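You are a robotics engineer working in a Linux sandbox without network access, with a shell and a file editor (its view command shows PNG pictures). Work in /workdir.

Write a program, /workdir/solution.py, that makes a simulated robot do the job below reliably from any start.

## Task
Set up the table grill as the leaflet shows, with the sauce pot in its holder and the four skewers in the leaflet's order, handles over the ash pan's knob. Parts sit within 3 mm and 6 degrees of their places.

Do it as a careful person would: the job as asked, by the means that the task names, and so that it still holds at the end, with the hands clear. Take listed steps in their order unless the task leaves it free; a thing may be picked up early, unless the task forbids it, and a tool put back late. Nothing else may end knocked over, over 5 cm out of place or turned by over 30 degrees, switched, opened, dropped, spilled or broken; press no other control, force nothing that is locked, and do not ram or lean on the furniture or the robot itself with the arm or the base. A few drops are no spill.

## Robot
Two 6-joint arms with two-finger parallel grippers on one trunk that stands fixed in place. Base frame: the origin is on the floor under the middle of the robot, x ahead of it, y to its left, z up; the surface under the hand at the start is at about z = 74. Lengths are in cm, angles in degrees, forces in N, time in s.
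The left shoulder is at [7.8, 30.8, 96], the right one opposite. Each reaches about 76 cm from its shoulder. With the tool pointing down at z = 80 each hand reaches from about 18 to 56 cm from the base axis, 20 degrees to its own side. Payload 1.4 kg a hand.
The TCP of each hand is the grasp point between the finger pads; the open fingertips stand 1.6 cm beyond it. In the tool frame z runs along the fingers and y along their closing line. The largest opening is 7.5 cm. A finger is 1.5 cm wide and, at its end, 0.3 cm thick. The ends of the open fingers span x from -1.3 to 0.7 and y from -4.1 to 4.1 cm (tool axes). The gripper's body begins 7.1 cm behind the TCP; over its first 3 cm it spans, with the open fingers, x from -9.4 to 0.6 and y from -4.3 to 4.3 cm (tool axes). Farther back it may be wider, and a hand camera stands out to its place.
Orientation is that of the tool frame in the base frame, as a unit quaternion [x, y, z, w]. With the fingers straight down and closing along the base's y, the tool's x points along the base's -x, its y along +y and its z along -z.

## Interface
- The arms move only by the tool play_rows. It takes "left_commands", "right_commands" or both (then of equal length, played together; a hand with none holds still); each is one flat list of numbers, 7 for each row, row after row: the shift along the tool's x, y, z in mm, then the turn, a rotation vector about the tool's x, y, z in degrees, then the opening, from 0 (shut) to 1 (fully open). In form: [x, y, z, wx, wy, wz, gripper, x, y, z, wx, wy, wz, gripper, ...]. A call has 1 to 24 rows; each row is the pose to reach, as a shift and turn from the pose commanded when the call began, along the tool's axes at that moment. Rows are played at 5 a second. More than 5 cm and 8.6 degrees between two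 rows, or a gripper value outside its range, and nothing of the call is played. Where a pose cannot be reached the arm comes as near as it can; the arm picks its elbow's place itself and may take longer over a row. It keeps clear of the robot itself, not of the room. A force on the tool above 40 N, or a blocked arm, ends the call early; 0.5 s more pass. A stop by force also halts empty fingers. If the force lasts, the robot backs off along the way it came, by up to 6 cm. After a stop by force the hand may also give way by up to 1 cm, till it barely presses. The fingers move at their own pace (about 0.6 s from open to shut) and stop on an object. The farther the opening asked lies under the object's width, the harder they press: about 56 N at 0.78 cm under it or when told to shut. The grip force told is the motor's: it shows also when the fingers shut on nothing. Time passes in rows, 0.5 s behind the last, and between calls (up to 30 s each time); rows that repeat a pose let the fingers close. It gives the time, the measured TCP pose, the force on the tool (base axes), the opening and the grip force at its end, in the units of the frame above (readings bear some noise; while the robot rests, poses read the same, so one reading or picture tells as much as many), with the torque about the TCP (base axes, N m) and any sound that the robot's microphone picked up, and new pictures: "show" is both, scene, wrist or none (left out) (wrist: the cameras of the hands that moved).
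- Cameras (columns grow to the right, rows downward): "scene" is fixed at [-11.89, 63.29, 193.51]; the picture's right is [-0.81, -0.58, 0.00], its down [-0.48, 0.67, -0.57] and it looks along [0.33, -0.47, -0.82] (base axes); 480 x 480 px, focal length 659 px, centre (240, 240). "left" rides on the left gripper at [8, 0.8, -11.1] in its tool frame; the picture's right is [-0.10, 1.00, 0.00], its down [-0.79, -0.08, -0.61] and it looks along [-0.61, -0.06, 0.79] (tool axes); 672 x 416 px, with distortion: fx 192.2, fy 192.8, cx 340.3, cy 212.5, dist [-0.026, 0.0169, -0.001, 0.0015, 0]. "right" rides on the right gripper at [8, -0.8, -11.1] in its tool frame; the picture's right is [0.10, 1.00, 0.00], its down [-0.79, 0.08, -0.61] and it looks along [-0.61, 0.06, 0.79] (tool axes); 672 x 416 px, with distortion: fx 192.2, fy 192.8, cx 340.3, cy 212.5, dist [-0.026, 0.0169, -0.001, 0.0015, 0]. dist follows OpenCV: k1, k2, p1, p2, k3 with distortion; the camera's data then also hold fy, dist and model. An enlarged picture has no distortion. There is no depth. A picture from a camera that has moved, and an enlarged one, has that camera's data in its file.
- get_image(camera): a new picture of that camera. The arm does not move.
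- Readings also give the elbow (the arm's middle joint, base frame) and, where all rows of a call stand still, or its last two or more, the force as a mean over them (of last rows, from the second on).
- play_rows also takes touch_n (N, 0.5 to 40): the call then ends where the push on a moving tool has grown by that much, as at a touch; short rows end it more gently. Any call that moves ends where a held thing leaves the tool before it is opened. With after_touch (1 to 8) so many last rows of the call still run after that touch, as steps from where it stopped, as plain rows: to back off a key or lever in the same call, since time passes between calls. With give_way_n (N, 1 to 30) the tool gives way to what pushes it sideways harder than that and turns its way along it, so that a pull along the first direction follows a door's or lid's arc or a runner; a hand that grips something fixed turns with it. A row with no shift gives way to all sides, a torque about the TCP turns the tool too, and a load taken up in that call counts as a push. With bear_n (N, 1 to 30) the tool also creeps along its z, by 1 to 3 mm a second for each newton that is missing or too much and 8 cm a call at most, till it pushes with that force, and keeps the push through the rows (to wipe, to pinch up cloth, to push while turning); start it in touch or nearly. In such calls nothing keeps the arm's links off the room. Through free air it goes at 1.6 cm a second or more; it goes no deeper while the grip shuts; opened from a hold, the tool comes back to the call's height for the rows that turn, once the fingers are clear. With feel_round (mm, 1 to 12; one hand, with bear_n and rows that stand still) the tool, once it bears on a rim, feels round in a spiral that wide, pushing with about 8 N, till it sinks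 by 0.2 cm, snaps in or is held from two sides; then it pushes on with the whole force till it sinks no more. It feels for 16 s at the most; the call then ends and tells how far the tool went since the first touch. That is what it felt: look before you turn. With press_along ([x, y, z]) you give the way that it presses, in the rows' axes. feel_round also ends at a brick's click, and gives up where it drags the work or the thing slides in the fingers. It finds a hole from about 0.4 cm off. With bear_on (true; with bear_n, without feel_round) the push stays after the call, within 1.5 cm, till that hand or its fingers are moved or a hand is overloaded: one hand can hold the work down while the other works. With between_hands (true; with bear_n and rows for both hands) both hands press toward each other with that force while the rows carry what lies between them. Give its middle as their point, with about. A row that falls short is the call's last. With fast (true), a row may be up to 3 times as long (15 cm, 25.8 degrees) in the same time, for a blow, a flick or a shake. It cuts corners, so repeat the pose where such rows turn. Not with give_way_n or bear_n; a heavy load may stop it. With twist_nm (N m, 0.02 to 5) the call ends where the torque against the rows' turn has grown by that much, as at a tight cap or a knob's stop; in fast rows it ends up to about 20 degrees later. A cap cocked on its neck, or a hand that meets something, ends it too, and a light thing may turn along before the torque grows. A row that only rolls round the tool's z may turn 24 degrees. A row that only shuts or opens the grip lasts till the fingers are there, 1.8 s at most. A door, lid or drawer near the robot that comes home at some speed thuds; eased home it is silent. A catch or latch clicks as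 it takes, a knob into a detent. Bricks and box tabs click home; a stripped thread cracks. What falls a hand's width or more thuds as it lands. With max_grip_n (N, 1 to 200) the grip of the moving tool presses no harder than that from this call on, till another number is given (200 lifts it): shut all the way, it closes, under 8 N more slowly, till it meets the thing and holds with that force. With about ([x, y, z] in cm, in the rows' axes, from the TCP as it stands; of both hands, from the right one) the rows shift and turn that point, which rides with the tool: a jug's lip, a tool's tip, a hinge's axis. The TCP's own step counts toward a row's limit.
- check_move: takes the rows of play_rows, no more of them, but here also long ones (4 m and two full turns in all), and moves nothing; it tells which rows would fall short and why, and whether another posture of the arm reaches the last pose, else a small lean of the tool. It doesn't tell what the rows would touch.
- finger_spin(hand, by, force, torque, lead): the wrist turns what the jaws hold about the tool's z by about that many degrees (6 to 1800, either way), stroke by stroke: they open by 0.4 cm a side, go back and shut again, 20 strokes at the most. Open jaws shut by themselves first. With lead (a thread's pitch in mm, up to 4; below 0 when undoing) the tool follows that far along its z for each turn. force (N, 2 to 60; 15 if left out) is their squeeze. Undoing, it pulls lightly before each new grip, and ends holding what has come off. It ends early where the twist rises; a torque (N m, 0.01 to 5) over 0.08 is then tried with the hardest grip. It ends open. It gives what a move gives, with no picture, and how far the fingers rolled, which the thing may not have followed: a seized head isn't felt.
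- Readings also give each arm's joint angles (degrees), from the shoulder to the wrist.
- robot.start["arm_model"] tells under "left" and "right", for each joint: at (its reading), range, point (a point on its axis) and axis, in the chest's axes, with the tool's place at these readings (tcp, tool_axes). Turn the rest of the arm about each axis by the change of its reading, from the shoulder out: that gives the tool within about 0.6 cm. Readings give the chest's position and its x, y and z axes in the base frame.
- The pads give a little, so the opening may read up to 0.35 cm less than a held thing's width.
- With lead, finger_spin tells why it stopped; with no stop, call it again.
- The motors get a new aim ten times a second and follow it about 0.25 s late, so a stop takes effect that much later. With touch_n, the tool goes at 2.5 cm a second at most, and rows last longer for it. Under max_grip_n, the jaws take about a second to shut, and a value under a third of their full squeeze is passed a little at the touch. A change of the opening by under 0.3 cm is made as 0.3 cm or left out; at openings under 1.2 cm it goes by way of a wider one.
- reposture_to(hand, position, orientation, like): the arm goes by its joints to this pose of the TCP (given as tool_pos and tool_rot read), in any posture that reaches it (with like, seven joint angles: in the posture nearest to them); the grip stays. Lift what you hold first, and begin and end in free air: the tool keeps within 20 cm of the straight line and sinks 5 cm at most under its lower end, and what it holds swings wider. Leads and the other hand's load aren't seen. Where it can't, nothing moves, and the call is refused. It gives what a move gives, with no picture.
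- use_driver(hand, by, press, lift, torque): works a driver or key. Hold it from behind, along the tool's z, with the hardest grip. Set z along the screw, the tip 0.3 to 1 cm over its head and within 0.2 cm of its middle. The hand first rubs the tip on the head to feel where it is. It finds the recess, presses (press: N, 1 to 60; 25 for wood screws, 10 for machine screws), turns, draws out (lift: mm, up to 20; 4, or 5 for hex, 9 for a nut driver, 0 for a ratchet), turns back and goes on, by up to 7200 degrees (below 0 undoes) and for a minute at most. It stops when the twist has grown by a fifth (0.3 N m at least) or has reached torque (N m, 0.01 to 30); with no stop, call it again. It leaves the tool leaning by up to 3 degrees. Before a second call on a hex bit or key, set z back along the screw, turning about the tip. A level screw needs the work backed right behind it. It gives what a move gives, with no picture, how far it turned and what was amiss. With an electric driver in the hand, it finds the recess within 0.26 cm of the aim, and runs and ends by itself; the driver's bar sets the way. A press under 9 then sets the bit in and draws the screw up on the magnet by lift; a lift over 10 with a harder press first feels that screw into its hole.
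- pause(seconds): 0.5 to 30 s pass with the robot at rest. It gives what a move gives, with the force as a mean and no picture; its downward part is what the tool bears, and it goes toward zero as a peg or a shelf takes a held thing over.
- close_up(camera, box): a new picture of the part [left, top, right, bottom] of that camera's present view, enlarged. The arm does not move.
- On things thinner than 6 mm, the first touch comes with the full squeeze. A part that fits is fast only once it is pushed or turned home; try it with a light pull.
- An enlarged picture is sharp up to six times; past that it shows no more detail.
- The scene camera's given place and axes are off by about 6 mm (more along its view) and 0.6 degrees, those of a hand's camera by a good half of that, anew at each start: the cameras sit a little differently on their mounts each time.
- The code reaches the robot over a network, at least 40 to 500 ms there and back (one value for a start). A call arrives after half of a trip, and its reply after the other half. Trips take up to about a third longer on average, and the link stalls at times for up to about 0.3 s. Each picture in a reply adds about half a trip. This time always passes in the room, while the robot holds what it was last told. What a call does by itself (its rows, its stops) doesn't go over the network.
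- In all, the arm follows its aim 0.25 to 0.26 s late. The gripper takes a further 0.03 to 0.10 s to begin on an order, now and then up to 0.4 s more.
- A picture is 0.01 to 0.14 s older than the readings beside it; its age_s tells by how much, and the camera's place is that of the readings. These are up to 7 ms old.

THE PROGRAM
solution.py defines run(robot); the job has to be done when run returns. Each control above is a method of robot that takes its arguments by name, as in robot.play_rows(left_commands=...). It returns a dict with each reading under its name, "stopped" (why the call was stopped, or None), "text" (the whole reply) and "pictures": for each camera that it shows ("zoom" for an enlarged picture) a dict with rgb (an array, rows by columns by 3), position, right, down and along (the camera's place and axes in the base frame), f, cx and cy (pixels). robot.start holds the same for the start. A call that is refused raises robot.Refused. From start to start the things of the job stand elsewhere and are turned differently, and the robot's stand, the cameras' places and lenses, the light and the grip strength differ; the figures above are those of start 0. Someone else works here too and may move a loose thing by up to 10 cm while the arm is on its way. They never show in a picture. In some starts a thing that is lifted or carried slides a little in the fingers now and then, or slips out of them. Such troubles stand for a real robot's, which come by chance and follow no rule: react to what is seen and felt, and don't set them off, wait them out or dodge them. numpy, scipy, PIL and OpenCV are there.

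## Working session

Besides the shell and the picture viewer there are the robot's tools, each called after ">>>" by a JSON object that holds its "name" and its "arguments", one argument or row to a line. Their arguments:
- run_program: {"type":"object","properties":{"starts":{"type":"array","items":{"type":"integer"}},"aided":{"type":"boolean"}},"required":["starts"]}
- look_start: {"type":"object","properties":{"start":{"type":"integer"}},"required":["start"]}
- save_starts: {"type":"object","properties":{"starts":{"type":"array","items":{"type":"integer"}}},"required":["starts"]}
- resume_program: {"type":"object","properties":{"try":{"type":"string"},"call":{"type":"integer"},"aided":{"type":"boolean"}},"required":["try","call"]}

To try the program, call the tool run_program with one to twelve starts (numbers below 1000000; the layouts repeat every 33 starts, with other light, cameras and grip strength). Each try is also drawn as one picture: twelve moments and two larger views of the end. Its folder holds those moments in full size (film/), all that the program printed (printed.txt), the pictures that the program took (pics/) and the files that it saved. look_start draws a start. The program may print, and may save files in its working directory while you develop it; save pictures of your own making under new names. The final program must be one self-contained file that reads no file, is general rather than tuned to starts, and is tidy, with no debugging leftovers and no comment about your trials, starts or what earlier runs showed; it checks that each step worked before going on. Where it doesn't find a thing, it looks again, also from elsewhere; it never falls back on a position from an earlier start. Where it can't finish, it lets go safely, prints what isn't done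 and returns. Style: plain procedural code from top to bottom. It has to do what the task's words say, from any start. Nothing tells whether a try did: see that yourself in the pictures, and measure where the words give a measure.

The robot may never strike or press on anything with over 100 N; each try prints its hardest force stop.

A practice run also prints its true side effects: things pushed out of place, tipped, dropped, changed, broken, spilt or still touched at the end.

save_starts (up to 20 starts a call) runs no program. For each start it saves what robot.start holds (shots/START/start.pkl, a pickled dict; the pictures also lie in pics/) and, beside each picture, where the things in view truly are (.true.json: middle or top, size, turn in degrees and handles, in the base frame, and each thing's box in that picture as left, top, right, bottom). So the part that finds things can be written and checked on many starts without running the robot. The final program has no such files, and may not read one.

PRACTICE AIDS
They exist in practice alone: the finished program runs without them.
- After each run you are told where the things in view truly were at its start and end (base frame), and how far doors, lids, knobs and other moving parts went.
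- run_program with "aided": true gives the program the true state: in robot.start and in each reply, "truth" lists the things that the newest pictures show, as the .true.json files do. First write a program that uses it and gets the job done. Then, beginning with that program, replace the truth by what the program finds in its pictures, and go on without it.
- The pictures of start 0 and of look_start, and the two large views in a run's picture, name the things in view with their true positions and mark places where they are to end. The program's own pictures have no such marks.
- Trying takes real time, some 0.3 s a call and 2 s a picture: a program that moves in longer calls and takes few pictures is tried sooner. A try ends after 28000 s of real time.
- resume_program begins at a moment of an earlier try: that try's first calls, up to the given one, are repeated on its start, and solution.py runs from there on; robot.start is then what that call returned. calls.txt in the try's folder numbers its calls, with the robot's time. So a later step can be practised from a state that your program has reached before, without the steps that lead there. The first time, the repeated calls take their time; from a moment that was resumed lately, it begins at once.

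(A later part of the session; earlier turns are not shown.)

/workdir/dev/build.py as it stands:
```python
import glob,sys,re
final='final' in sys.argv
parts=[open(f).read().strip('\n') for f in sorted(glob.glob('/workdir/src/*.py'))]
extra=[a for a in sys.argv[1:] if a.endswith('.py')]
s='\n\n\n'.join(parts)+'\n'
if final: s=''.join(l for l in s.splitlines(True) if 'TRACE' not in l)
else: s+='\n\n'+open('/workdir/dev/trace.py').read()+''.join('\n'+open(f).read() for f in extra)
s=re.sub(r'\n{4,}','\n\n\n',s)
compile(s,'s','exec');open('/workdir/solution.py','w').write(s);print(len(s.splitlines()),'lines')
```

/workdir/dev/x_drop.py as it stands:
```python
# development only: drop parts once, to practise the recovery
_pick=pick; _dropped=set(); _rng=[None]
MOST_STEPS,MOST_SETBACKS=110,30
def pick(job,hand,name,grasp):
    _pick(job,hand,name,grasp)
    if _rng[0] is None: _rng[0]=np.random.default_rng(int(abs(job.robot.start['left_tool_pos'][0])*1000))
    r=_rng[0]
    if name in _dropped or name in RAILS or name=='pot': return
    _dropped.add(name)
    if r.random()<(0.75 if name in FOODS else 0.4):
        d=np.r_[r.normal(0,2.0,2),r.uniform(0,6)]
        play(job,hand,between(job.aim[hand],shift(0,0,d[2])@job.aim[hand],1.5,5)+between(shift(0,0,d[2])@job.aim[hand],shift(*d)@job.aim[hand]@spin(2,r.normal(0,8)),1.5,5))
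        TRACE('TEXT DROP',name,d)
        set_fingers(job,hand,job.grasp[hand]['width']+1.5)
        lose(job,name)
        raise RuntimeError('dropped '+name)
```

```bash
cd /workdir && cat src/z_run.py src/j_work.py
```

```text
# ---------------------------------------------------------------- the job, step by step

THINGS = ("grill", "ash pan", "rail stand", "skewer rest", "grate", "pot", "leaflet", *RAILS, *FOODS)
MOST_STEPS, MOST_SETBACKS = 70, 12


def new_job(robot):
    start = robot.start
    job = SimpleNamespace(robot=robot, reply=start, on={}, place={}, lost=set(), unsure=set(), handled=set(), grasp={}, wood={}, on_edge={},
                          last_seen_at={}, views=[], travelled=set(SIDE), attempt=None, order=None, table=None, chores=0, settled=set(), checked=set())
    job.placings = dict.fromkeys(THINGS, 0)
    job.setbacks = {name: np.zeros((2, len(grasps))) for name, grasps in GRASPS.items()}
    job.aim = {hand: read_pose(start, hand) for hand in SIDE}
    job.opening = {hand: 7.5 for hand in SIDE}
    job.error = {hand: np.zeros(12) for hand in SIDE}
    job.doubt = {hand: np.diag(ERROR_AT_FIRST ** 2) for hand in SIDE}
    start = {**start, "pictures": start.get("pictures") if start["t"] < 1 else {h: robot.get_image(camera=h)["pictures"][h] for h in SIDE}}  # TRACE
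    job.mount = {hand: inv(job.aim[hand]) @ given_pose(start["pictures"][hand]) for hand in SIDE}
    job.lens = {hand: {"f": shot["f"], "centre": np.array([shot["cx"], shot["cy"]]), "size": np.array(shot["rgb"].shape[1::-1])}
                for hand, shot in start["pictures"].items()}
    TRACE_START(job)
    return job


def find_all(job):
    """Find every thing, the part of the table that they surely have under them, and the skewers' order."""
    for sideways in (26, 14, 36):
        job.views = job.views or survey(job, sideways)
    if not job.views:
        raise RuntimeError("the grill is not to be found")
    for name in THINGS:
        if name not in job.place:
            search(job, name)
    corners = np.vstack([carry(where(job, name), SHAPES[name]["corners"]) for name in job.place if name not in ("leaflet", *FOODS)])
    job.table = corners[:, 0].min() - 2, corners[:, 0].max(), corners[:, 1].min() - 2, corners[:, 1].max() + 2
    job.order = read_order(job, job.views)
    job.views = []  # TRACE


def bring(job, name):
    """Take a part one step further toward its place."""
    for hand in SIDE:
        if held_by(job, hand) not in (None, name):
            return put_away(job, hand)
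    for food in FOODS[::-1]:
        if job.on[food] == "grill" and name in RAILS:
            return take_off(job, food)
    if name == "ash pan" and job.on[name] == "grill":
        return push_pan(job)
    if job.on[name] == "grill" and np.all(np.abs(misplacement(job, name)) < (0.8, 0.8, 0.5, 20)) and (job.placings[name] % 3 or job.on_edge.get(name)):
        return straighten(job, name)
    if name == "ash pan" and job.on[name] is None and ready_grill(job):
        return None
    cost, hand, grasp, seat, spot = route(job, name)
    TRACE('bring', name, cost, hand, grasp["number"], spot is None)
    if np.isfinite(cost):
        pick(job, hand, name, grasp)
        if seat is None:
            return set_down(job, hand, spot)
        return slide_in_pan(job, hand, seat) if name == "ash pan" else lower_into(job, hand, "grill", seat)
    far = name == "grate" and job.on[name] is None and not np.isfinite(lifting_costs(job, name, ["grill"]).min())
    if job.on[name] is None and not far and ready_grill(job):
        return None
    if name == "grate" and job.on[name] is None:
        return draw_grate(job)
    if job.on[name] not in ("grill", *SIDE):
        job.lost.update(with_load(job, job.on[name] or name))
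    raise RuntimeError(f"the {name} cannot be brought to its place")


def inspect(job):
    """Look over the grill, so that a part that was disturbed after its placing is noticed and done again."""
    covered = ["grate"] + list(RAILS) * (FOODS[0] in job.settled)
    parts = doubted = [name for name in PARTS if name in job.settled and name not in covered]
    job.unsure.update(doubted)
    for turn in range(3):
        hand, T = viewpoint(job, carry(where(job, "grill"), (0, -3, 9)), turn)
        go(job, hand, T)
        seen = look(job, hand, ["grill", *doubted])
        doubted = [name for name in doubted if name not in seen]
        if set(doubted) <= {"ash pan"}:
            break
    for name in set(doubted) - {"ash pan"}:
        lose(job, name)
    job.settled -= {name for name in parts if not seated(job, name, 0.06)}
    TRACE('inspected', *[f'{name[:5]} {misplacement(job, name)}' for name in PARTS if job.on[name] == "grill"])


def next_step(job):
    """Do the next thing that the job needs. Returns whether there was one."""
    if job.order is None:
        find_all(job)
    job.settled -= job.lost - set(with_load(job, "grill")) | {name for name in RAILS if not seated(job, name, 0.2) and "grill" not in job.lost}
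    name = next((name for name in PARTS if name not in job.settled), None)
    TRACE_STATE(job, name)
    needed = ("grill", "rail stand", "skewer rest", *PARTS) if name == "ash pan" else ("grill", job.on.get(name), name)
    lost = [thing for thing in needed if thing in job.lost]
    if lost:
        search(job, lost[0])
    elif name in (FOODS[0], None) and name not in job.checked:
        inspect(job)
        job.checked.add(name)
    elif name and seated(job, name):
        job.settled.add(name)
    elif name:
        job.checked.discard(None)
        bring(job, name)
        TRACE('done', name, misplacement(job, name) if job.on[name] == "grill" else None)
    else:
        return False
    return True


def recover(job):
    """After a setback: mark the grasp that was tried, let the grill go, draw both hands up and put a troublesome load down."""
    if job.attempt:
        name, hand, number = job.attempt
        job.setbacks[name][list(SIDE).index(hand), number] += 2
    for name in set(PARTS) - job.settled:
        job.placings[name] += job.on.get(name) == "grill"
    for hand in SIDE:
        if held_by(job, hand) == "grill":
            let_go(job, hand, None, resting(where(job, "grill")))
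        if tool_pose(job, hand)[2, 3] < TABLE + 20:
            glide(job, hand, shift(0, 0, 5) @ tool_pose(job, hand), 0.4)
        if held_by(job, hand) and not job.attempt:
            put_away(job, hand)


def clear_hand(job, hand):
    """Leave a hand empty and out of the way; a load that finds no better place is lowered till it rests on something."""
    if held_by(job, hand) and not tried(job, put_away, hand) and held_by(job, hand):
        tried(job, play, hand, between(job.aim[hand], shift(0, 0, TABLE + 1 - job.aim[hand][2, 3]) @ job.aim[hand], 0.5, 5), touch_n=8)
        if held_by(job, hand):
            lose(job, held_by(job, hand))
        set_fingers(job, hand, 5.5)
    stand_by(job, hand)


def tried(job, action, *arguments, **options):
    """Run an action and tell whether it went through; a setback is printed."""
    try:
        action(job, *arguments, **options)
    except (RuntimeError, job.robot.Refused) as setback:
        print("Setback:", setback)
        TRACE('TROUBLE', setback)
        return False
    return True


def work(job):
    while job.steps_left > 0:
        job.attempt, job.steps_left = None, job.steps_left - 1
        if not next_step(job):
            return


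def run(robot):
    job = new_job(robot)
    job.steps_left = MOST_STEPS
    TRACE_RESUME(job)
    for _ in range(MOST_SETBACKS):
        if tried(job, work):
            break
        tried(job, recover)
    for hand in sorted(SIDE, key=lambda hand: held_by(job, hand) is None):
        tried(job, clear_hand, hand)
    undone = [name for name in PARTS if name not in job.settled]
    print("Not in place: " + ", ".join(undone) if undone else "The grill is set up.")

# ---------------------------------------------------------------- taking things and letting them go

def goal(job, hand, base, T, rise=0.0):
    """The tool's pose that brings its load, or the empty tool, above the pose T on a base thing (None for the table)."""
    load = held_by(job, hand)
    return shift(0, 0, rise) @ (where(job, base) @ T if base else T) @ (inv(job.place[load]) if load else np.eye(4))


def home_in(job, hand, base, T, rise, within, tries=3):
    """Move to that goal, then look and correct. within and the result: the miss sideways and in height."""
    for _ in range(tries):
        if joint_room(joints_to(job, hand, goal(job, hand, base, T, rise))) < 0:
            raise RuntimeError(f"the {hand} arm does not reach far enough")
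        reach(job, hand, goal(job, hand, base, T, rise), np.array(within) * 0.8, 3)
        target = goal(job, hand, base, T, rise)
        blocked = miss(job, hand, target)[1] > 0.7 and tool_pose(job, hand)[2, 3] > target[2, 3] - 0.2
        watch(job, hand, [name for name in (base, held_by(job, hand)) if name])
        left = miss(job, hand, goal(job, hand, base, T, rise))
        TRACE('home', base, held_by(job, hand), rise, left)
        if np.all(left < within) or blocked:
            break
    return left


def watch(job, hand, focus):
    """Look, and make sure that the things in focus are where they should be."""
    job.unsure.update(name for name in focus if job.on[name] == "grill")
    seen = look(job, hand, focus)
    for name in focus:
        if name not in seen and job.on[name] != hand:
            if job.on[name] == "grill":
                lose(job, name)
            raise RuntimeError(f"the {name} is not seen where it was")


def close_on(job, hand, name, grasp):
    job.opening[hand], job.grasp[hand], job.attempt = grasp["opening"], grasp, (name, hand, grasp["number"])
    go(job, hand, goal(job, hand, name, grasp["pose"], 7))
    watch(job, hand, [name])
    home_in(job, hand, name, grasp["pose"], 3.6, (0.4, 0.7), 2)
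    if home_in(job, hand, name, grasp["pose"], 0, (0.22, 0.35)).max() > 0.7:
        raise RuntimeError(f"the fingers do not get round the {name}")
    off = to_six(inv(tool_pose(job, hand)) @ where(job, name) @ grasp["pose"])
    width = set_fingers(job, hand, 0, 18 if name == "pot" else 60)
    TRACE('closed', name, width, off)
    if not grasp["width"] - 0.5 < width < grasp["width"] + 0.35:
        set_fingers(job, hand, grasp["opening"])
        raise RuntimeError(f"the fingers did not get the {name}")
    put(job, name, hand, from_six(off * [1, 0, 1, 0, 1, 0]) @ inv(grasp["pose"]))
    job.handled.add(name)


def pick(job, hand, name, grasp):
    if job.on[name] != hand:
        close_on(job, hand, name, grasp)
        glide(job, hand, shift(0, 0, 3.5) @ tool_pose(job, hand), 0.25)


def let_go(job, hand, base, T):
    """Open the fingers, with the load at the pose T on a base thing, and draw the hand up."""
    name = held_by(job, hand)
    put(job, name, base, T)
    job.unsure.add(name)
    job.placings[name] += base == "grill"
    job.on_edge[name] = False
    set_fingers(job, hand, job.grasp[hand]["release"])
    glide(job, hand, shift(0, 0, 4.5) @ tool_pose(job, hand), 0.4)
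    set_fingers(job, hand, 7.5)
    if name not in look(job, hand, [name, base] if base else [name]) and job.on[name] == base:
        lose(job, name)


def set_down(job, hand, spot):
    go(job, hand, goal(job, hand, None, spot, 6))
    watch(job, hand, [held_by(job, hand)])
    home_in(job, hand, None, spot, 1.2, (0.7, 0.6), 2)
    glide(job, hand, goal(job, hand, None, spot, -0.4))
    let_go(job, hand, None, spot)


# ---------------------------------------------------------------- the parts into their places

ENTRY = {"grate": 4.6, "pot": 0.9, **dict.fromkeys(RAILS, 2.25), **dict.fromkeys(FOODS, 1.8)}


def look_from_beside(job, hand, seat, rise):
    """Hold the load beside the grill, where it does not hide it, and look."""
    tools = np.array([goal(job, hand, "grill", shift(0, y, 0) @ seat, rise) for y in (-11, 11, -7, 7, 0)])
    cameras = carry(inv(where(job, "grill")), (tools @ job.mount[hand])[:, :3, 3])
    costs = np.minimum(reach_cost(job, hand, tools, 0), 20) + np.abs(cameras[:, 1]) / 8 + [0, 0, 2, 2, 5]
    go(job, hand, tools[np.argmin(costs + 50 * (headroom(job, hand, tools, 2.4) < 2))])
    watch(job, hand, ["grill", held_by(job, hand)])


def put_home(job, hand, base, seat, roll=0):
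    """Centre the load just over its seat and let it go. Returns whether it got there."""
    name = held_by(job, hand)
    rise, within = (0.8, 0.14) if name in FOODS else (0.35, 0.25 if name in RAILS else 0.14)
    if name != "pot" and home_in(job, hand, base, seat @ spin(1, roll), rise, (within, 0.3), 4).max() > 0.6:
        return False
    if name in FOODS:
        ease(job, hand, goal(job, hand, base, seat @ spin(1, roll), 0.3))
    elif name != "grate":
        glide(job, hand, goal(job, hand, base, seat, -0.15), 0.15)
    let_go(job, hand, base, seat)
    return True


def lower_into(job, hand, base, seat):
    """Bring the load down into its seat: over the opening, a little way in, and then home."""
    name = held_by(job, hand)
    if name == "grate":
        look_from_beside(job, hand, seat, ENTRY[name] + 3.5)
    else:
        go(job, hand, goal(job, hand, base, seat, ENTRY[name] + (6 if name in FOODS else 4)))
        watch(job, hand, [base, name])
    for _ in range(4):
        if miss(job, hand, goal(job, hand, base, seat))[0] > 0.7:
            reach(job, hand, goal(job, hand, base, seat, ENTRY[name] + 3.2), (0.4, 0.6), 2)
        if home_in(job, hand, base, seat, ENTRY[name] + 1.0, (0.2, 0.5))[0] > 0.7:
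            continue
        entered = name in FOODS or home_in(job, hand, base, seat, max(ENTRY[name] - 1.0, 0), (0.5, 0.55), 1)[1] < 0.55
        if entered and put_home(job, hand, base, seat):
            return
    raise RuntimeError(f"the {name} does not go into its place")


def straighten(job, name):
    """Grasp a part that is nearly in its place and set it right there; a blade on its edge is rolled so that it falls flat."""
    seat, rolls = nearest_seat(job, name), (-40, 40) if job.on_edge.get(name) else (0,)
    there = grasp_costs(job, name, np.array([where(job, "grill") @ seat @ spin(1, a) for a in rolls]), surroundings(standing(job, [name])))
    cost, hand, k, roll = cheapest(lifting_costs(job, name)[..., None] + there)
    if not np.isfinite(cost):
        raise RuntimeError(f"the {name} cannot be grasped")
    close_on(job, hand, name, GRASPS[name][k])
    if name in FOODS:
        glide(job, hand, shift(0, 0, 1.0) @ tool_pose(job, hand), 0.15)
    if not put_home(job, hand, "grill", seat, rolls[roll]):
        raise RuntimeError(f"the {name} does not go into its place")


def rack_costs(job, name):
    """The rack of a rail or skewer, its free seats, and the cost of each hand's each grasp for setting the part in each."""
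    rack = "rail stand" if name in RAILS else "skewer rest"
    seats = np.array(seats_on(job, name, rack))
    return rack, seats, grasp_costs(job, name, where(job, rack) @ seats, surroundings(standing(job, [name])), "release")


def put_away(job, hand):
    """Set the hand's load down in a safe place: in its rack if it has one, or else on the table."""
    name = held_by(job, hand)
    if name in (*RAILS, *FOODS):
        rack, seats, costs = rack_costs(job, name)
        costs = costs[list(SIDE).index(hand), job.grasp[hand]["number"]]
        if np.isfinite(costs.min()) or name in RAILS:
            return lower_into(job, hand, rack, seats[costs.argmin()])
    cost, _, _, spot = parking(job, name, np.zeros(job.setbacks[name].shape + (1,)))
    if not np.isfinite(cost):
        job.place[name] = inv(job.grasp[hand]["pose"])
        raise RuntimeError(f"there is no room to set the {name} down")
    return set_down(job, hand, spot)


def take_off(job, name):
    """Take a skewer off the grill again."""
    cost, hand, k = cheapest(lifting_costs(job, name) + np.minimum(rack_costs(job, name)[2].min(2), 10))
    if not np.isfinite(cost):
        raise RuntimeError(f"the {name} cannot be grasped")
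    job.settled.discard(name)
    pick(job, hand, name, GRASPS[name][k])
    put_away(job, hand)


def slide_in_pan(job, hand, seat):
    """Feed the ash pan into its slot till it lies there by itself; where its edge catches, try a little higher or lower."""
    before = shift(0, -PAN_START, 0) @ seat
    go(job, hand, goal(job, hand, "grill", before, 10))
    watch(job, hand, ["grill", "ash pan"])
    home_in(job, hand, "grill", before, 2.5, (0.7, 0.9), 2)
    for rise in (0.4, 0.65, 0.15, 0.5):
        home_in(job, hand, "grill", before, rise, (0.3, 0.2), 4)
        if all(home_in(job, hand, "grill", shift(0, -out, 0) @ seat, rise, (0.5, 0.45), 2)[0] < 0.7 for out in (10.8, PAN_STOP)):
            glide(job, hand, goal(job, hand, "grill", shift(0, -PAN_STOP, 0) @ seat, -0.1))
            return let_go(job, hand, "grill", shift(0, -PAN_STOP, 0) @ seat)
        glide(job, hand, goal(job, hand, "grill", shift(0, -0.8, 0) @ before, 0.4))
        watch(job, hand, ["grill", "ash pan"])
    raise RuntimeError("the ash pan does not go into its slot")


def pan_push(job):
    """The best way to push the ash pan's knob: the hand, and the tool's poses on the grill before and after the push."""
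    knob = carry(job.place["ash pan"], (0, -3.28, 1.5))
    lead, grill, grids = shift(0, min(knob[1], -9.8) + 8.3, min(knob[2] - 2.9, 0)), where(job, "grill"), surroundings(standing(job, ["ash pan"]))
    kinds = list(itertools.product((0, 15, 30), (0, 180), (0, 12, 24, 35)))
    pushes = np.array([shift(0, -10.25 if lean == 0 else -10.05, 2.55) @ spin(0, lean) @ pinch((0, 0, 1.55), heading, tilt) for lean, heading, tilt in kinds])
    costs = [sum(reach_cost(job, hand, tools) + crowding(grids, tools, 0) for tools in (grill @ lead @ pushes, grill @ pushes))
             + [lean / 10 + tilt / 40 for lean, _, tilt in kinds] for hand in SIDE]
    cost, hand, k = cheapest(np.array(costs))
    if not np.isfinite(cost):
        raise RuntimeError("the ash pan's knob is out of reach")
    return hand, lead @ pushes[k], pushes[k]


def push_pan(job):
    """Push the ash pan home by its knob, with the fingers shut."""
    hand, before, after = pan_push(job)
    job.opening[hand], job.placings["ash pan"] = 0, job.placings["ash pan"] + 1
    go(job, hand, goal(job, hand, "grill", before, 6))
    watch(job, hand, ["grill", "ash pan"])
    home_in(job, hand, "grill", before, 0, (0.5, 0.35), 2)
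    for beyond in (0.5, 1.1, 1.8):
        glide(job, hand, goal(job, hand, "grill", shift(0, beyond, 0) @ after), 0.25)
        lag = (inv(where(job, "grill")) @ tool_pose(job, hand))[1, 3] - after[1, 3]
        job.place["ash pan"] = shift(0, -6.5 + min(lag, 0), 1.4)
        job.unsure.add("ash pan")
        seen = look(job, hand, ["grill", "ash pan"])
        TRACE('push', beyond, lag, to_six(job.place["ash pan"]))
        if "ash pan" in seen and job.place["ash pan"][1, 3] > -6.62:
            break
    glide(job, hand, goal(job, hand, "grill", shift(0, -1.5, 0) @ after))
    if "ash pan" not in seen:
        lose(job, "ash pan")


def misplacement(job, name):
    """How far a part on the grill is from its nearest seat: along the grill's axes in cm, and in degrees."""
    T, seat, middle = job.place[name], nearest_seat(job, name), SHAPES[name]["middle"] * (name not in FOODS)
    return np.r_[carry(T, middle) - carry(seat, middle), gap(seat, T)[1]]


def seated(job, name, allowance=0.0):
    """Whether a part is in its place. The limit grows with each placing, so that doubts about a part do not hold up the rest."""
    if job.on.get(name) != "grill" or name in job.lost or job.on_edge.get(name):
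        return False
    x, y, z, angle = misplacement(job, name)
    limit = allowance + 0.03 * job.placings[name] + (0.13 if name == "ash pan" else 0.17 if name in ("grate", *FOODS) else 0.21)
    return (np.hypot(x * (name != "ash pan"), y) < limit and abs(z) < limit + 0.06
            and angle < (2.5 if name in RAILS else 4.0) + job.placings[name] + 10 * allowance)


# ---------------------------------------------------------------- dragging the grill, and a grate that lies too far away

def level_grill(job, hand):
    """The pinched grill stays flat while the fingers swing on its wall. Enter that, and return their swing in degrees."""
    true, known, first = (np.degrees(np.arctan2(up[0], -up[2])) for up in
                          (tool_pose(job, hand)[2], job.place["grill"][:, 2], job.grasp[hand]["pose"][2]))
    job.place["grill"] = spin(1, known - true) @ job.place["grill"]
    return first - true


def drag_grill(job, way):
    """Pull the grill by a wall along as much of its way as one grasp allows. The command leads by what the soft arm lags."""
    total = np.cumsum(grasp_costs(job, "grill", way, surroundings(standing(job, ["grill"]))) + job.setbacks["grill"][..., None], 2)
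    steps = np.isfinite(total).sum(2)
    mean = np.take_along_axis(total, np.maximum(steps - 1, 0)[..., None], 2)[..., 0] / np.maximum(steps, 1)
    _, hand, k = cheapest(np.where(steps > 1, mean + 0.5 * (len(way) - steps) + 2 * (steps < len(way)), np.inf))
    count = steps[list(SIDE).index(hand), k]
    if count < 2:
        raise RuntimeError("the grill is out of reach")
    close_on(job, hand, "grill", GRASPS["grill"][k])
    for n, T in enumerate([*way[1:count], *[way[count - 1]] * 4]):
        swing, reading = level_grill(job, hand), read_pose(job.reply, hand)
        if n >= count - 1 and np.all(np.array(gap(T, resting(where(job, "grill")))) < (0.8, 3)):
            break
        target = T @ inv(resting(where(job, "grill"))) @ tool_pose(job, hand) @ spin(1, 0.7 * swing)
        step = aim_for(job, hand, target) @ inv(reading)
        if gap(job.aim[hand], reading)[0] > 7:
            break
        glide_to_aim(job, hand, step @ job.aim[hand], 0.5)
        level_grill(job, hand)
        if n % 3 == 2:
            look(job, hand, ["grill"])
        TRACE('drag', n, to_six(inv(T) @ where(job, "grill")), 'lag', to_six(inv(job.aim[hand]) @ read_pose(job.reply, hand)), swing, job.reply[hand + "_force"])
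    glide_to_aim(job, hand, read_pose(job.reply, hand), 0.5)
    level_grill(job, hand)
    look(job, hand, ["grill"])
    let_go(job, hand, None, resting(where(job, "grill")))
    if np.all(np.array(gap(way[0], where(job, "grill"))) < (0.7, 3)):
        raise RuntimeError("the grill does not move")


def ready_grill(job):
    """Bring the grill toward where its slot is free and all its places are within reach. Returns whether that was needed."""
    plan = grill_plan(job)
    if plan is None:
        raise RuntimeError("there is no room to work at the grill")
    way, moves = plan
    job.chores += len(way) > 1 or len(moves) > 0
    TRACE('plan', len(way), to_six(way[-1]), [m[:2] for m in moves])
    for name, hand, grasp, spot in moves:
        pick(job, hand, name, grasp)
        set_down(job, hand, spot)
    rest = way
    for _ in range(2):
        if len(rest) > 1:
            drag_grill(job, rest)
            here = where(job, "grill")
            apart = np.array([np.dot(gap(here, T), (1, 0.25)) for T in way])
            rest = np.array([here, *way[min(apart.argmin() + 1, len(way) - 1):]]) if apart[-1] > 2 else []
    return len(way) > 1 or len(moves) > 0


def grate_pull(job):
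    """The best way to draw the grate nearer: the hand, its pose with a fingertip on the table between two bars, and the pull."""
    here, others = where(job, "grate"), standing(job, ["grate"])
    clear, grids, best = distances(relief(others) > TABLE + 0.1), surroundings(others), (np.inf,)
    gaps = carry(here, [(1.805 * k, y, 0) for k in range(-5, 6) for y in (-3.6, 3.6)])
    leans = [(30, 0), (38, 0), (45, 0), (50, -45), (50, 45)]
    for hand in SIDE:
        hooks = np.array([aimed(hand, p, tilt, roll) for tilt, roll in leans for p in gaps])
        tips = spread_out(hooks, finger_points(0))
        arms = np.tile(gaps, (len(leans), 1)) - here[:3, 3]
        hooks[:, :3, 3] += here[:3, 3] + arms - tips[np.arange(len(tips)), tips[..., 2].argmin(1)]
        hooking = reach_cost(job, hand, hooks, 3) + crowding(grids, shift(0, 0, 0.3) @ hooks, 0) + np.repeat([0, 0.1, 0.5, 2, 2], len(gaps))
        for heading in np.arange(120, 241, 10) if np.isfinite(hooking).any() else ():
            toward = spin(2, heading)[:3, 0]
            way = np.array([shift(*toward * d) @ here for d in np.arange(2, 15.0, 2)])
            room = np.minimum.accumulate(under(clear, spread_out(way, footprint("grate"))).min(1))
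            lifting = np.minimum(grasp_costs(job, "grate", way, grids).min((0, 1)), np.hypot(way[:, 0, 3] - 6, np.abs(way[:, 1, 3]) - 30) / 4)
            costs = np.where(room > 1, lifting + np.maximum(5 - room, 0) / 2 + np.arange(len(room)) / 12, np.inf)
            pull = way[costs.argmin(), :3, 3] - here[:3, 3]
            ends = shift(*pull + 0.3 * UP) @ hooks
            total = (costs.min() + hooking + reach_cost(job, hand, ends, 3) + crowding(grids, ends, 0)
                     + np.abs(np.cross(arms, toward)[:, 2]) / 2 - arms @ toward / 10)
            best = min(best, (total.min(), hand, hooks[total.argmin()], pull), key=lambda option: option[0])
    if len(best) == 1:
        raise RuntimeError("the grate is out of reach")
    TRACE('pull', best[0], best[1], to_six(inv(here) @ best[2]), best[3])
    return best[1:]


def draw_grate(job):
    """Draw the grate nearer with the tips of the shut fingers between its bars."""
    hand, hook, pull = grate_pull(job)
    hook, job.opening[hand] = inv(where(job, "grate")) @ hook, 0
    go(job, hand, goal(job, hand, "grate", hook, 5))
    watch(job, hand, ["grate"])
    home_in(job, hand, "grate", hook, 1.5, (0.45, 0.4), 2)
    start = goal(job, hand, "grate", hook)
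    glide(job, hand, shift(0, 0, -0.4) @ start)
    step = -1.4 * UP
    for _ in range(4):
        play(job, hand, between(job.aim[hand], shift(*step) @ job.aim[hand], 0.5, 3))
        step = unit(pull) * ((start[:3, 3] + pull - tool_pose(job, hand)[:3, 3]) @ unit(pull) + 1)
        if step @ unit(pull) < 0.7:
            break
    glide_to_aim(job, hand, read_pose(job.reply, hand), 0.5)
    glide(job, hand, shift(0, 0, 6) @ tool_pose(job, hand), 0.5)
    job.place["grate"] = shift(*pull) @ where(job, "grate")
    lose(job, "grate")
```

```bash
cd /workdir && python3 dev/build.py dev/x_drop.py && cat dev/judge.py dev/trace.py dev/tr.sh
```

```text
2344 lines
# judge.py RUN: worst offsets at the last look of each start
from lib import *
import glob,re
for d in sorted(glob.glob(f'/workdir/runs/{int(sys.argv[1]):03d}_*')):
    N=sorted(int(re.findall(r'look(\d+)',f)[0]) for f in glob.glob(d+'/look*.pkl'))
    if not N: print(d[-8:],'no looks'); continue
    st,v,tr=pickle.load(open(f'{d}/look{N[-1]}.pkl','rb')); W=true_poses(tr); o=[]
    if 'grill' not in W: print(d[-8:],'no grill'); continue
    for t in tr:
        p=(inv(W['grill'])@np.r_[t['centre'],1])[:3]; n=t['name']; k=n.split()[0]
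        s={'ash':(0,-2.15,2.8),'fire':(0,0,6.2),'notched':(0,5*np.sign(p[1]),10),'sauce':(16,0,7.2)}.get(k)
        if k in FOODS: s=(SLOTS[st['order'].index(k)],-3.45,11.73)
        if s is None: continue
        e=np.linalg.norm(p-s); tilt=min(t['tilt'],180-t['tilt'])
        o.append('%s %.2f%s'%(k[:4],e,' t%d'%tilt if tilt else '')+('!!' if e>0.29 or tilt>4 else ''))
    print(d[-8:],' | '.join(o),len(o))
# development only
import pickle as _pk, time as _tm, sys as _sys, copy as _cp
_sys.path.insert(0,'/workdir/dev')
np.set_printoptions(precision=2,suppress=True,linewidth=220)
_T0=_tm.time(); _N=[0]; _TRUTH={}; _CALLS=[0]; _JOB=[None]
def TRACE(*a):
    t=_JOB[0].reply['t'] if _JOB[0] else 0
    open('trace.txt','a').write('[%d %.0f %.0f] '%(_CALLS[0],t,_tm.time()-_T0)+' '.join(('%.2f'%x if isinstance(x,(float,np.floating)) else str(x)) for x in a)+'\n')
class _Spy:
    def __init__(s,r): s.r=r; s.start=r.start; s.Refused=r.Refused
    def __getattr__(s,k):
        def f(**kw):
            _CALLS[0]+=1; r=getattr(s.r,k)(**kw)
            if r.get('truth') is not None and k=='get_image': _TRUTH['now']=r['truth'] if _TRUTH.get('fresh',1) else _TRUTH['now']+[t for t in r['truth'] if t not in _TRUTH['now']]; _TRUTH['fresh']=0
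            if k=='play_rows': _TRUTH['fresh']=1
            if r.get('sound'): TRACE('SOUND',r['sound'])
            elif k=='play_rows':
                extra=[l for l in r['text'].split('\n') if l and not l.startswith(('stops so far','t:','left_','right_','chest','left joints allow','right joints allow'))]
                if extra: TRACE('TEXT',extra)
            return r
        return f
def TRACE_START(job): job.robot=_Spy(job.robot); _JOB[0]=job
def _slim(v): return {**v,'pictures':[{k:x for k,x in p.items() if k in('rgb','f','centre','mount','size')} for p in v['pictures']]}
def _state(job): return {k:_cp.deepcopy(v) for k,v in vars(job).items() if k not in('robot','reply','lens')}|{'reply':{k:v for k,v in job.reply.items() if k not in('pictures',)},'lens':{h:{k:p[k] for k in('f','centre','size')} for h,p in job.lens.items()}}
def TRACE_SAVE(tag,job,views):
    _pk.dump((_state(job),[[_slim(v) for v in vs] for vs in views],_TRUTH.get('now')),open(f'{tag}.pkl','wb'))
def TRACE_STATE(job,tag): _pk.dump(_state(job),open(f'state_{_CALLS[0]}.pkl','wb')); TRACE('STATE',tag)
def TRACE_LOOK(job,views,shares,focus):
    view=views[0]
    from mot1 import true_poses
    _N[0]+=1; o=''
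    tr=_TRUTH.get('now')
    if tr:
        W=true_poses(tr); ref=[n for n in focus if n in W and n not in RAILS and job.on[n] not in SIDE]; ref.sort(key=lambda n:n!='grill')
        for n in focus:
            for t in tr:
                if ref and n!=ref[0]:
                    for m,T in true_poses([t]).items():
                        if (m==n or (m in RAILS and n in RAILS)):
                            X=inv(W[ref[0]])@T; Y=inv(where(job,ref[0]))@where(job,n)
                            mid=np.r_[SHAPES[n]['middle'],1]; c=(inv(W[ref[0]])@np.r_[t['centre'],1])[:3]; d=(Y@mid)[:3]-c
                            if np.linalg.norm(d)<2.5: o+=f' | {n} true {c} err {d} yaw {(yaw_of(Y)-yaw_of(X)+90)%180-90:.1f} tilt {t["tilt"]} est {np.degrees(np.arccos(min(1,Y[2,2]))):.1f}'
    TRACE('look',_N[0],''.join(v['hand'][0] for v in views),'corr %.2f %.1f'%gap(view['guess'],view['tool']),' '.join('%s%s %.2f/%d'%('*'*(n in focus),n[:5],*shares[n]) for n in shares if n in focus or (shares[n][0]<0.5 and shares[n][1]>200)),o)
    st=_state(job); vs=[_slim(v) for v in views]
    for p in [p for v in vs for p in v['pictures']]: p['rgb']=cv2.imencode('.jpg',p['rgb'],[1,95])[1]
    v=vs[0]; v['more']=vs[1:]
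    _pk.dump((st,v,tr),open(f'look{_N[0]}.pkl','wb'))
def TRACE_RESUME(job):
    import os
    if job.reply['t']>1 and os.path.exists('/workdir/dev/resume.pkl'):
        st=_pk.load(open('/workdir/dev/resume.pkl','rb'))
        for k,v in st.items():
            if k not in('reply',): setattr(job,k,v)
#!/bin/bash
# tr.sh RUN START [from to]: compact trace;  with a 5th arg: full
f=/workdir/runs/$(printf %03d $1)_start$2/trace.txt
awk -v a=${3:-0} -v b=${4:-99999} '{c=substr($1,2)+0; if(c>=a&&c<=b)print}' $f | if [ -n "$5" ]; then grep -v "  reach" | cut -c1-${W:-230}; else grep -E "STATE|bring|done|TROUBLE|closed|SOUND|TEXT|plan|SLID|pull|inspected" | cut -c1-170; fi
```

>>> {"name": "run_program", "arguments": {
  "starts": [13,17,19,20,25,26,30,32],
  "aided": true
}}

```text
start 13: the program ran to its end; ended at 1397 s after 603 calls; force stops 0; side effects: none; picture: runs/031_start13/film.png
truly, at the start (base frame, cm): table grill middle [48.4, -7.5, 78.6], turned 16.0 degrees; ash pan middle [40.6, 14.8, 75.4], turned -98.0 degrees; fire grate middle [59.9, 16.8, 75.6], turned -94.0 degrees; notched rail middle [56.7, 37.6, 77.4], turned -10.0 degrees; notched rail middle [55.9, 33.3, 77.4], turned -10.0 degrees; sausage skewer middle [47.8, -48.5, 77.3], turned -81.0 degrees; maize skewer middle [56.9, -30.2, 75.4], turned -113.0 degrees; pepper skewer middle [48.5, -53.3, 77.3], turned -81.0 degrees; cheese skewer middle [47.1, -43.8, 77.3], turned -81.0 degrees; sauce pot middle [38.7, -28.3, 76.2], turned 178.0 degrees; skewer rest middle [50.9, -45.6, 76.3], turned -81.0 degrees; rail stand middle [56.3, 35.4, 75.0], turned -100.0 degrees
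truly, at the end (base frame, cm): table grill middle [47.4, -8.1, 78.6], turned -66.0 degrees; ash pan middle [44.1, -6.0, 76.8], turned -66.0 degrees; fire grate middle [46.2, -5.2, 80.2], turned -66.0 degrees; notched rail middle [50.7, -3.3, 84.0], turned -66.0 degrees; notched rail middle [41.6, -7.4, 84.0], turned -66.0 degrees; sausage skewer middle [40.0, -0.2, 85.7], turned -66.0 degrees; maize skewer middle [42.0, -4.5, 85.7], turned -66.0 degrees; pepper skewer middle [43.9, -8.8, 85.7], turned -66.0 degrees; cheese skewer middle [46.0, -13.2, 85.7], turned -66.0 degrees; sauce pot middle [52.8, -19.8, 81.2], turned -172.0 degrees; skewer rest middle [50.8, -45.6, 76.3], turned -82.0 degrees; rail stand middle [55.4, 35.3, 75.0], turned -100.0 degrees
Setback: the ash pan is not seen where it was
Setback: the grill does not move
Setback: dropped grate
Setback: dropped pepper
The grill is set up.

start 17: the program ran to its end; ended at 1634 s after 764 calls; force stops 0; side effects: none; picture: runs/031_start17/film.png
truly, at the start (base frame, cm): table grill middle [52.6, -1.9, 78.6], turned -179.0 degrees; ash pan middle [38.8, 17.6, 75.4], turned 1.0 degrees; fire grate middle [62.6, 24.2, 75.6], turned 3.0 degrees; notched rail middle [46.6, 42.8, 77.4], turned 13.0 degrees; notched rail middle [47.6, 38.5, 77.4], turned 13.0 degrees; sausage skewer middle [40.6, -39.9, 77.3], turned -90.0 degrees; maize skewer middle [55.6, -22.0, 75.4], turned -85.0 degrees; pepper skewer middle [40.6, -44.7, 77.3], turned -90.0 degrees; cheese skewer middle [40.6, -35.1, 77.3], turned -90.0 degrees; sauce pot middle [39.7, -19.6, 76.2], turned -114.0 degrees; rail stand middle [47.1, 40.6, 75.0], turned -77.0 degrees; skewer rest middle [44.1,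 -37.5, 76.3], turned -90.0 degrees
truly, at the end (base frame, cm): table grill middle [52.2, -3.4, 78.6], turned -78.0 degrees; ash pan middle [49.4, -0.6, 76.8], turned -78.0 degrees; fire grate middle [51.7, -0.4, 80.2], turned -78.0 degrees; notched rail middle [56.4, 0.7, 84.0], turned -78.0 degrees; notched rail middle [46.7, -1.4, 84.0], turned -78.0 degrees; sausage skewer middle [46.7, 6.1, 85.7], turned -78.0 degrees; maize skewer middle [47.7, 1.2, 85.7], turned -78.0 degrees; pepper skewer middle [48.7, -3.4, 85.7], turned -78.0 degrees; cheese skewer middle [49.7, -8.1, 85.7], turned -78.0 degrees; sauce pot middle [54.9, -15.9, 81.2], turned -31.0 degrees; rail stand middle [46.2, 40.4, 75.0], turned -77.0 degrees; skewer rest middle [44.1, -37.5, 76.3], turned -90.0 degrees
Setback: dropped ash pan
Setback: the grate is not seen where it was
Setback: dropped grate
Setback: dropped sausage
Setback: dropped pepper
The grill is set up.

start 19: the program ran to its end; ended at 160 s after 53 calls; force stops 0; side effects: none; picture: runs/031_start19/film.png
truly, at the start (base frame, cm): table grill middle [48.9, 4.7, 78.6], turned 2.0 degrees; ash pan middle [40.8, 22.2, 75.4], turned 5.0 degrees; fire grate middle [64.1, 27.3, 75.6], turned -16.0 degrees; notched rail middle [48.1, 51.1, 77.4], turned -17.0 degrees; notched rail middle [46.7, 46.9, 77.4], turned -17.0 degrees; sausage skewer middle [50.2, -22.2, 77.3], turned -98.0 degrees; maize skewer middle [51.6, -12.7, 77.3], turned -98.0 degrees; pepper skewer middle [49.6, -27.0, 77.3], turned -98.0 degrees; cheese skewer middle [50.9, -17.4, 77.3], turned -98.0 degrees; sauce pot middle [34.1, -10.0, 76.2], turned -155.0 degrees; rail stand middle [47.4, 49.0, 75.0], turned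 -107.0 degrees; skewer rest middle [54.0, -20.3, 76.3], turned -98.0 degrees
truly, at the end (base frame, cm): table grill middle [48.8, 4.7, 78.6], turned 2.0 degrees; ash pan middle [43.2, 19.7, 75.4], turned 12.0 degrees; fire grate middle [64.1, 27.3, 75.6], turned -16.0 degrees; notched rail middle [48.1, 51.1, 77.4], turned -17.0 degrees; notched rail middle [46.7, 46.9, 77.4], turned -17.0 degrees; sausage skewer middle [50.2, -22.2, 77.3], turned -98.0 degrees; maize skewer middle [51.6, -12.7, 77.3], turned -98.0 degrees; pepper skewer middle [49.6, -27.0, 77.3], turned -98.0 degrees; cheese skewer middle [50.9, -17.4, 77.3], turned -98.0 degrees; sauce pot middle [34.1, -10.0, 76.2], turned -155.0 degrees; rail stand middle [47.4, 49.0, 75.0], turned -107.0 degrees
Setback: dropped ash pan
Setback: there is no room to work at the grill
Setback: there is no room to work at the grill
Setback: there is no room to work at the grill
Setback: there is no room to work at the grill
Setback: there is no room to work at the grill
Setback: there is no room to work at the grill
Setback: there is no room to work at the grill
Setback: there is no room to work at the grill
Setback: there is no room to work at the grill
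Setback: there is no room to work at the grill
Setback: there is no room to work at the grill
Setback: there is no room to work at the grill
Setback: there is no room to work at the grill
Setback: there is no room to work at the grill
Setback: there is no room to work at the grill
Setback: there is no room to work at the grill
Setback: there is no room to work at the grill
Setback: there is no room to work at the grill
Setback: there is no room to work at the grill
Setback: there is no room to work at the grill
Setback: there is no room to work at the grill
Setback: there is no room to work at the grill
Setback: there is no room to work at the grill
Setback: there is no room to work at the grill
Setback: there is no room to work at the grill
Setback: there is no room to work at the grill
Setback: there is no room to work at the grill
Setback: there is no room to work at the grill
Setback: there is no room to work at the grill
Not in place: ash pan, grate, first rail, second rail, pot, sausage, maize, pepper, cheese

start 20: the program ran to its end; ended at 1283 s after 515 calls; force stops 0; side effects: none; picture: runs/031_start20/film.png
truly, at the start (base frame, cm): table grill middle [46.9, -33.2, 78.6], turned -80.0 degrees; ash pan middle [38.9, -4.0, 75.4], turned 91.0 degrees; fire grate middle [59.1, -4.1, 75.6], turned -97.0 degrees; notched rail middle [55.1, 16.1, 77.4], turned 6.0 degrees; notched rail middle [55.6, 11.7, 77.4], turned 6.0 degrees; sausage skewer middle [34.1, -66.9, 77.3], turned -85.0 degrees; maize skewer middle [33.2, -57.3, 77.3], turned -85.0 degrees; pepper skewer middle [34.6, -71.6, 77.3], turned -85.0 degrees; cheese skewer middle [33.7, -62.1, 77.3], turned -85.0 degrees; sauce pot middle [30.8, -42.1, 76.2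], turned 153.0 degrees; skewer rest middle [37.3, -64.1, 76.3], turned -85.0 degrees; rail stand middle [55.3, 13.9, 75.0], turned -84.0 degrees
truly, at the end (base frame, cm): table grill middle [44.0, -25.2, 78.6], turned -61.0 degrees; ash pan middle [40.7, -23.7, 76.8], turned -61.0 degrees; fire grate middle [42.5, -22.5, 80.2], turned -61.0 degrees; notched rail middle [46.9, -20.1, 84.0], turned -61.0 degrees; notched rail middle [38.2, -25.0, 84.0], turned -61.0 degrees; sausage skewer middle [34.1, -66.9, 77.3], turned -85.0 degrees; maize skewer middle [33.2, -57.3, 77.3], turned -85.0 degrees; pepper skewer middle [34.6, -71.6, 77.3], turned -85.0 degrees; cheese skewer middle [33.7, -62.1, 77.3], turned -85.0 degrees; sauce pot middle [50.4, -36.6, 81.2], turned -137.0 degrees; skewer rest middle [37.3, -64.1, 76.3], turned -85.0 degrees
Setback: dropped grate
Setback: the fingers did not get the sausage
Setback: the sausage is not seen where it was
Setback: there is no room to work at the grill
Setback: there is no room to work at the grill
Setback: there is no room to work at the grill
Setback: there is no room to work at the grill
Setback: there is no room to work at the grill
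Setback: there is no room to work at the grill
Setback: there is no room to work at the grill
Setback: there is no room to work at the grill
Setback: there is no room to work at the grill
Setback: there is no room to work at the grill
Setback: there is no room to work at the grill
Setback: there is no room to work at the grill
Setback: there is no room to work at the grill
Setback: there is no room to work at the grill
Setback: there is no room to work at the grill
Setback: there is no room to work at the grill
Setback: there is no room to work at the grill
Setback: there is no room to work at the grill
Setback: there is no room to work at the grill
Setback: there is no room to work at the grill
Setback: there is no room to work at the grill
Setback: there is no room to work at the grill
Setback: there is no room to work at the grill
Setback: there is no room to work at the grill
Setback: there is no room to work at the grill
Setback: there is no room to work at the grill
Setback: there is no room to work at the grill
Not in place: sausage, maize, pepper, cheese

start 25: the program ran to its end; ended at 1505 s after 684 calls; force stops 0; side effects: none; picture: runs/031_start25/film.png
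truly, at the start (base frame, cm): table grill middle [50.0, -8.1, 78.6], turned -90.0 degrees; ash pan middle [38.1, 23.8, 75.4], turned -90.0 degrees; fire grate middle [63.4, 21.0, 75.6], turned -57.0 degrees; notched rail middle [48.0, 40.0, 77.4], turned 0.0 degrees; notched rail middle [48.0, 35.6, 77.4], turned 0.0 degrees; sausage skewer middle [45.5, -40.7, 77.3], turned -90.0 degrees; maize skewer middle [45.5, -31.1, 77.3], turned -90.0 degrees; pepper skewer middle [45.5, -45.5, 77.3], turned -90.0 degrees; cheese skewer middle [45.5, -35.9, 77.3], turned -90.0 degrees; sauce pot middle [32.7, -14.9, 76.2], turned 158.0 degrees; rail stand middle [48.0, 37.8, 75.0], turned -90.0 degrees; skewer rest middle [49.0, -38.3, 76.3], turned -90.0 degrees
truly, at the end (base frame, cm): table grill middle [46.9, -4.9, 78.6], turned -72.0 degrees; ash pan middle [43.9, -2.5, 76.8], turned -72.0 degrees; fire grate middle [46.1, -2.1, 80.2], turned -72.0 degrees; notched rail middle [41.2, -3.5, 84.0], turned -72.0 degrees; notched rail middle [50.7, -0.5, 84.0], turned -72.0 degrees; sausage skewer middle [40.5, 3.7, 85.7], turned -72.0 degrees; maize skewer middle [42.0, -0.9, 85.7], turned -72.0 degrees; pepper skewer middle [43.6, -5.3, 85.7], turned -72.0 degrees; cheese skewer middle [44.9, -10.0, 85.7], turned -72.0 degrees; sauce pot middle [51.1, -17.2, 81.2], turned 25.0 degrees; skewer rest middle [49.0, -38.3, 76.3], turned -90.0 degrees; rail stand middle [47.5, 37.8, 75.0], turned -90.0 degrees
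Setback: dropped grate
Setback: the left arm was stopped: stopped in row 7 (left hand): the held thing left the tool; the commanded pose is now the measured one
Setback: dropped sausage
Setback: dropped maize
Setback: the right arm was stopped: stopped in row 7 (right hand): the held thing left the tool; the commanded pose is now the measured one
The grill is set up.

start 26: the program ran to its end; ended at 1809 s after 752 calls; force stops 0; side effects: none; picture: runs/031_start26/film.png
truly, at the start (base frame, cm): table grill middle [57.2, -24.2, 78.6], turned -90.0 degrees; ash pan middle [51.7, 6.4, 75.4], turned 8.0 degrees; fire grate middle [74.3, 4.9, 75.6], turned 177.0 degrees; notched rail middle [54.2, 24.5, 77.4], turned -7.0 degrees; notched rail middle [53.7, 20.2, 77.4], turned -7.0 degrees; sausage skewer middle [46.9, -59.1, 77.3], turned -110.0 degrees; maize skewer middle [50.2, -50.0, 77.3], turned -110.0 degrees; pepper skewer middle [45.3, -63.6, 77.3], turned -110.0 degrees; cheese skewer middle [48.5, -54.6, 77.3], turned -110.0 degrees; sauce pot middle [43.9, -36.2, 76.2], turned 112.0 degrees; rail stand middle [53.9, 22.3, 75.0], turned -97.0 degrees; skewer rest middle [51.0, -58.0, 76.3], turned -110.0 degrees
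truly, at the end (base frame, cm): table grill middle [49.6, -16.3, 78.6], turned -70.0 degrees; ash pan middle [46.5, -14.1, 76.8], turned -70.0 degrees; fire grate middle [48.5, -13.3, 80.2], turned 110.0 degrees; notched rail middle [43.9, -15.1, 84.0], turned -71.0 degrees; notched rail middle [53.3, -11.8, 84.0], turned -70.0 degrees; sausage skewer middle [42.8, -7.9, 85.7], turned -70.0 degrees; maize skewer middle [44.5, -12.3, 85.7], turned -70.0 degrees; pepper skewer middle [46.0, -16.9, 85.7], turned -70.0 degrees; cheese skewer middle [47.7, -21.3, 85.7], turned -70.0 degrees; sauce pot middle [54.0, -28.5, 81.2], turned 15.0 degrees; rail stand middle [52.6, 22.5, 75.0], turned -97.0 degrees; skewer rest middle [51.0, -58.0, 76.3], turned -110.0 degrees
Setback: the leaflet cannot be read
Setback: dropped ash pan
Setback: the right arm was stopped: stopped in row 7 (right hand): the held thing left the tool; the commanded pose is now the measured one
Setback: dropped cheese
The grill is set up.

start 30: the program ran to its end; ended at 1502 s after 601 calls; force stops 0; side effects: none; picture: runs/031_start30/film.png
truly, at the start (base frame, cm): table grill middle [41.0, -8.3, 78.6], turned -94.0 degrees; ash pan middle [32.8, 22.5, 75.4], turned 71.0 degrees; fire grate middle [59.0, 17.9, 75.6], turned 180.0 degrees; notched rail middle [43.9, 42.7, 77.4], turned -7.0 degrees; notched rail middle [43.4, 38.4, 77.4], turned -7.0 degrees; sausage skewer middle [40.3, -45.9, 77.3], turned -90.0 degrees; maize skewer middle [40.2, -36.3, 77.3], turned -90.0 degrees; pepper skewer middle [40.3, -50.7, 77.3], turned -90.0 degrees; cheese skewer middle [40.3, -41.1, 77.3], turned -90.0 degrees; sauce pot middle [55.4, -0.1, 76.2], turned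 177.0 degrees; rail stand middle [43.7, 40.5, 75.0], turned -97.0 degrees; skewer rest middle [43.7, -43.5, 76.3], turned -90.0 degrees
truly, at the end (base frame, cm): table grill middle [40.0, -10.7, 78.6], turned -31.0 degrees; ash pan middle [36.4, -11.0, 76.8], turned -31.0 degrees; fire grate middle [37.4, -9.0, 80.2], turned 149.0 degrees; notched rail middle [34.7, -13.3, 84.0], turned -31.0 degrees; notched rail middle [39.9, -4.7, 84.0], turned -31.0 degrees; sausage skewer middle [29.3, -8.2, 85.7], turned -31.0 degrees; maize skewer middle [33.5, -10.8, 85.7], turned -31.0 degrees; pepper skewer middle [37.6, -13.2, 85.7], turned 149.0 degrees; cheese skewer middle [41.6, -15.7, 85.7], turned -31.0 degrees; sauce pot middle [51.1, -17.2, 81.2], turned -64.0 degrees; skewer rest middle [43.7, -43.5, 76.3], turned -90.0 degrees; rail stand middle [43.4, 40.4, 75.0], turned -97.0 degrees; leaflet middle [69.2, -29.8, 87.3], turned -80.0 degrees
Setback: the pot is not seen where it was
Setback: dropped ash pan
Setback: dropped pepper
The grill is set up.

start 32: the program ran to its end; ended at 1660 s after 660 calls; force stops 0; side effects: none; picture: runs/031_start32/film.png
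truly, at the start (base frame, cm): table grill middle [46.4, -13.8, 78.6], turned -89.0 degrees; ash pan middle [41.0, 15.2, 75.4], turned -7.0 degrees; fire grate middle [66.5, 4.8, 75.6], turned 113.0 degrees; notched rail middle [51.4, 37.3, 77.4], turned -13.0 degrees; notched rail middle [50.5, 33.0, 77.4], turned -13.0 degrees; sausage skewer middle [44.6, -45.9, 77.3], turned -85.0 degrees; maize skewer middle [43.8, -36.4, 77.3], turned -85.0 degrees; pepper skewer middle [45.0, -50.7, 77.3], turned -85.0 degrees; cheese skewer middle [44.2, -41.1, 77.3], turned -85.0 degrees; sauce pot middle [34.7, -8.2, 76.2], turned -90.0 degrees; rail stand middle [50.9, 35.1, 75.0], turned -103.0 degrees; skewer rest middle [47.8, -43.2, 76.3], turned -85.0 degrees; leaflet middle [72.8, -31.9, 87.3], turned -93.0 degrees
truly, at the end (base frame, cm): table grill middle [47.3, -14.0, 78.6], turned -71.0 degrees; ash pan middle [44.3, -11.9, 76.8], turned -71.0 degrees; fire grate middle [46.3, -11.2, 80.2], turned 109.0 degrees; notched rail middle [51.0, -9.6, 84.0], turned -72.0 degrees; notched rail middle [41.6, -12.8, 84.0], turned -71.0 degrees; sausage skewer middle [40.7, -5.6, 85.8], turned -71.0 degrees; maize skewer middle [42.3, -10.1, 85.8], turned -71.0 degrees; pepper skewer middle [43.9, -14.5, 85.8], turned -71.0 degrees; cheese skewer middle [45.2, -19.1, 85.8], turned -71.0 degrees; sauce pot middle [51.4, -26.3, 81.2], turned -176.0 degrees; skewer rest middle [47.9, -43.2, 76.3], turned -85.0 degrees; rail stand middle [49.9, 35.1, 75.0], turned -103.0 degrees
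Setback: dropped grate
Setback: dropped sausage
Setback: dropped maize
The grill is set up.
```

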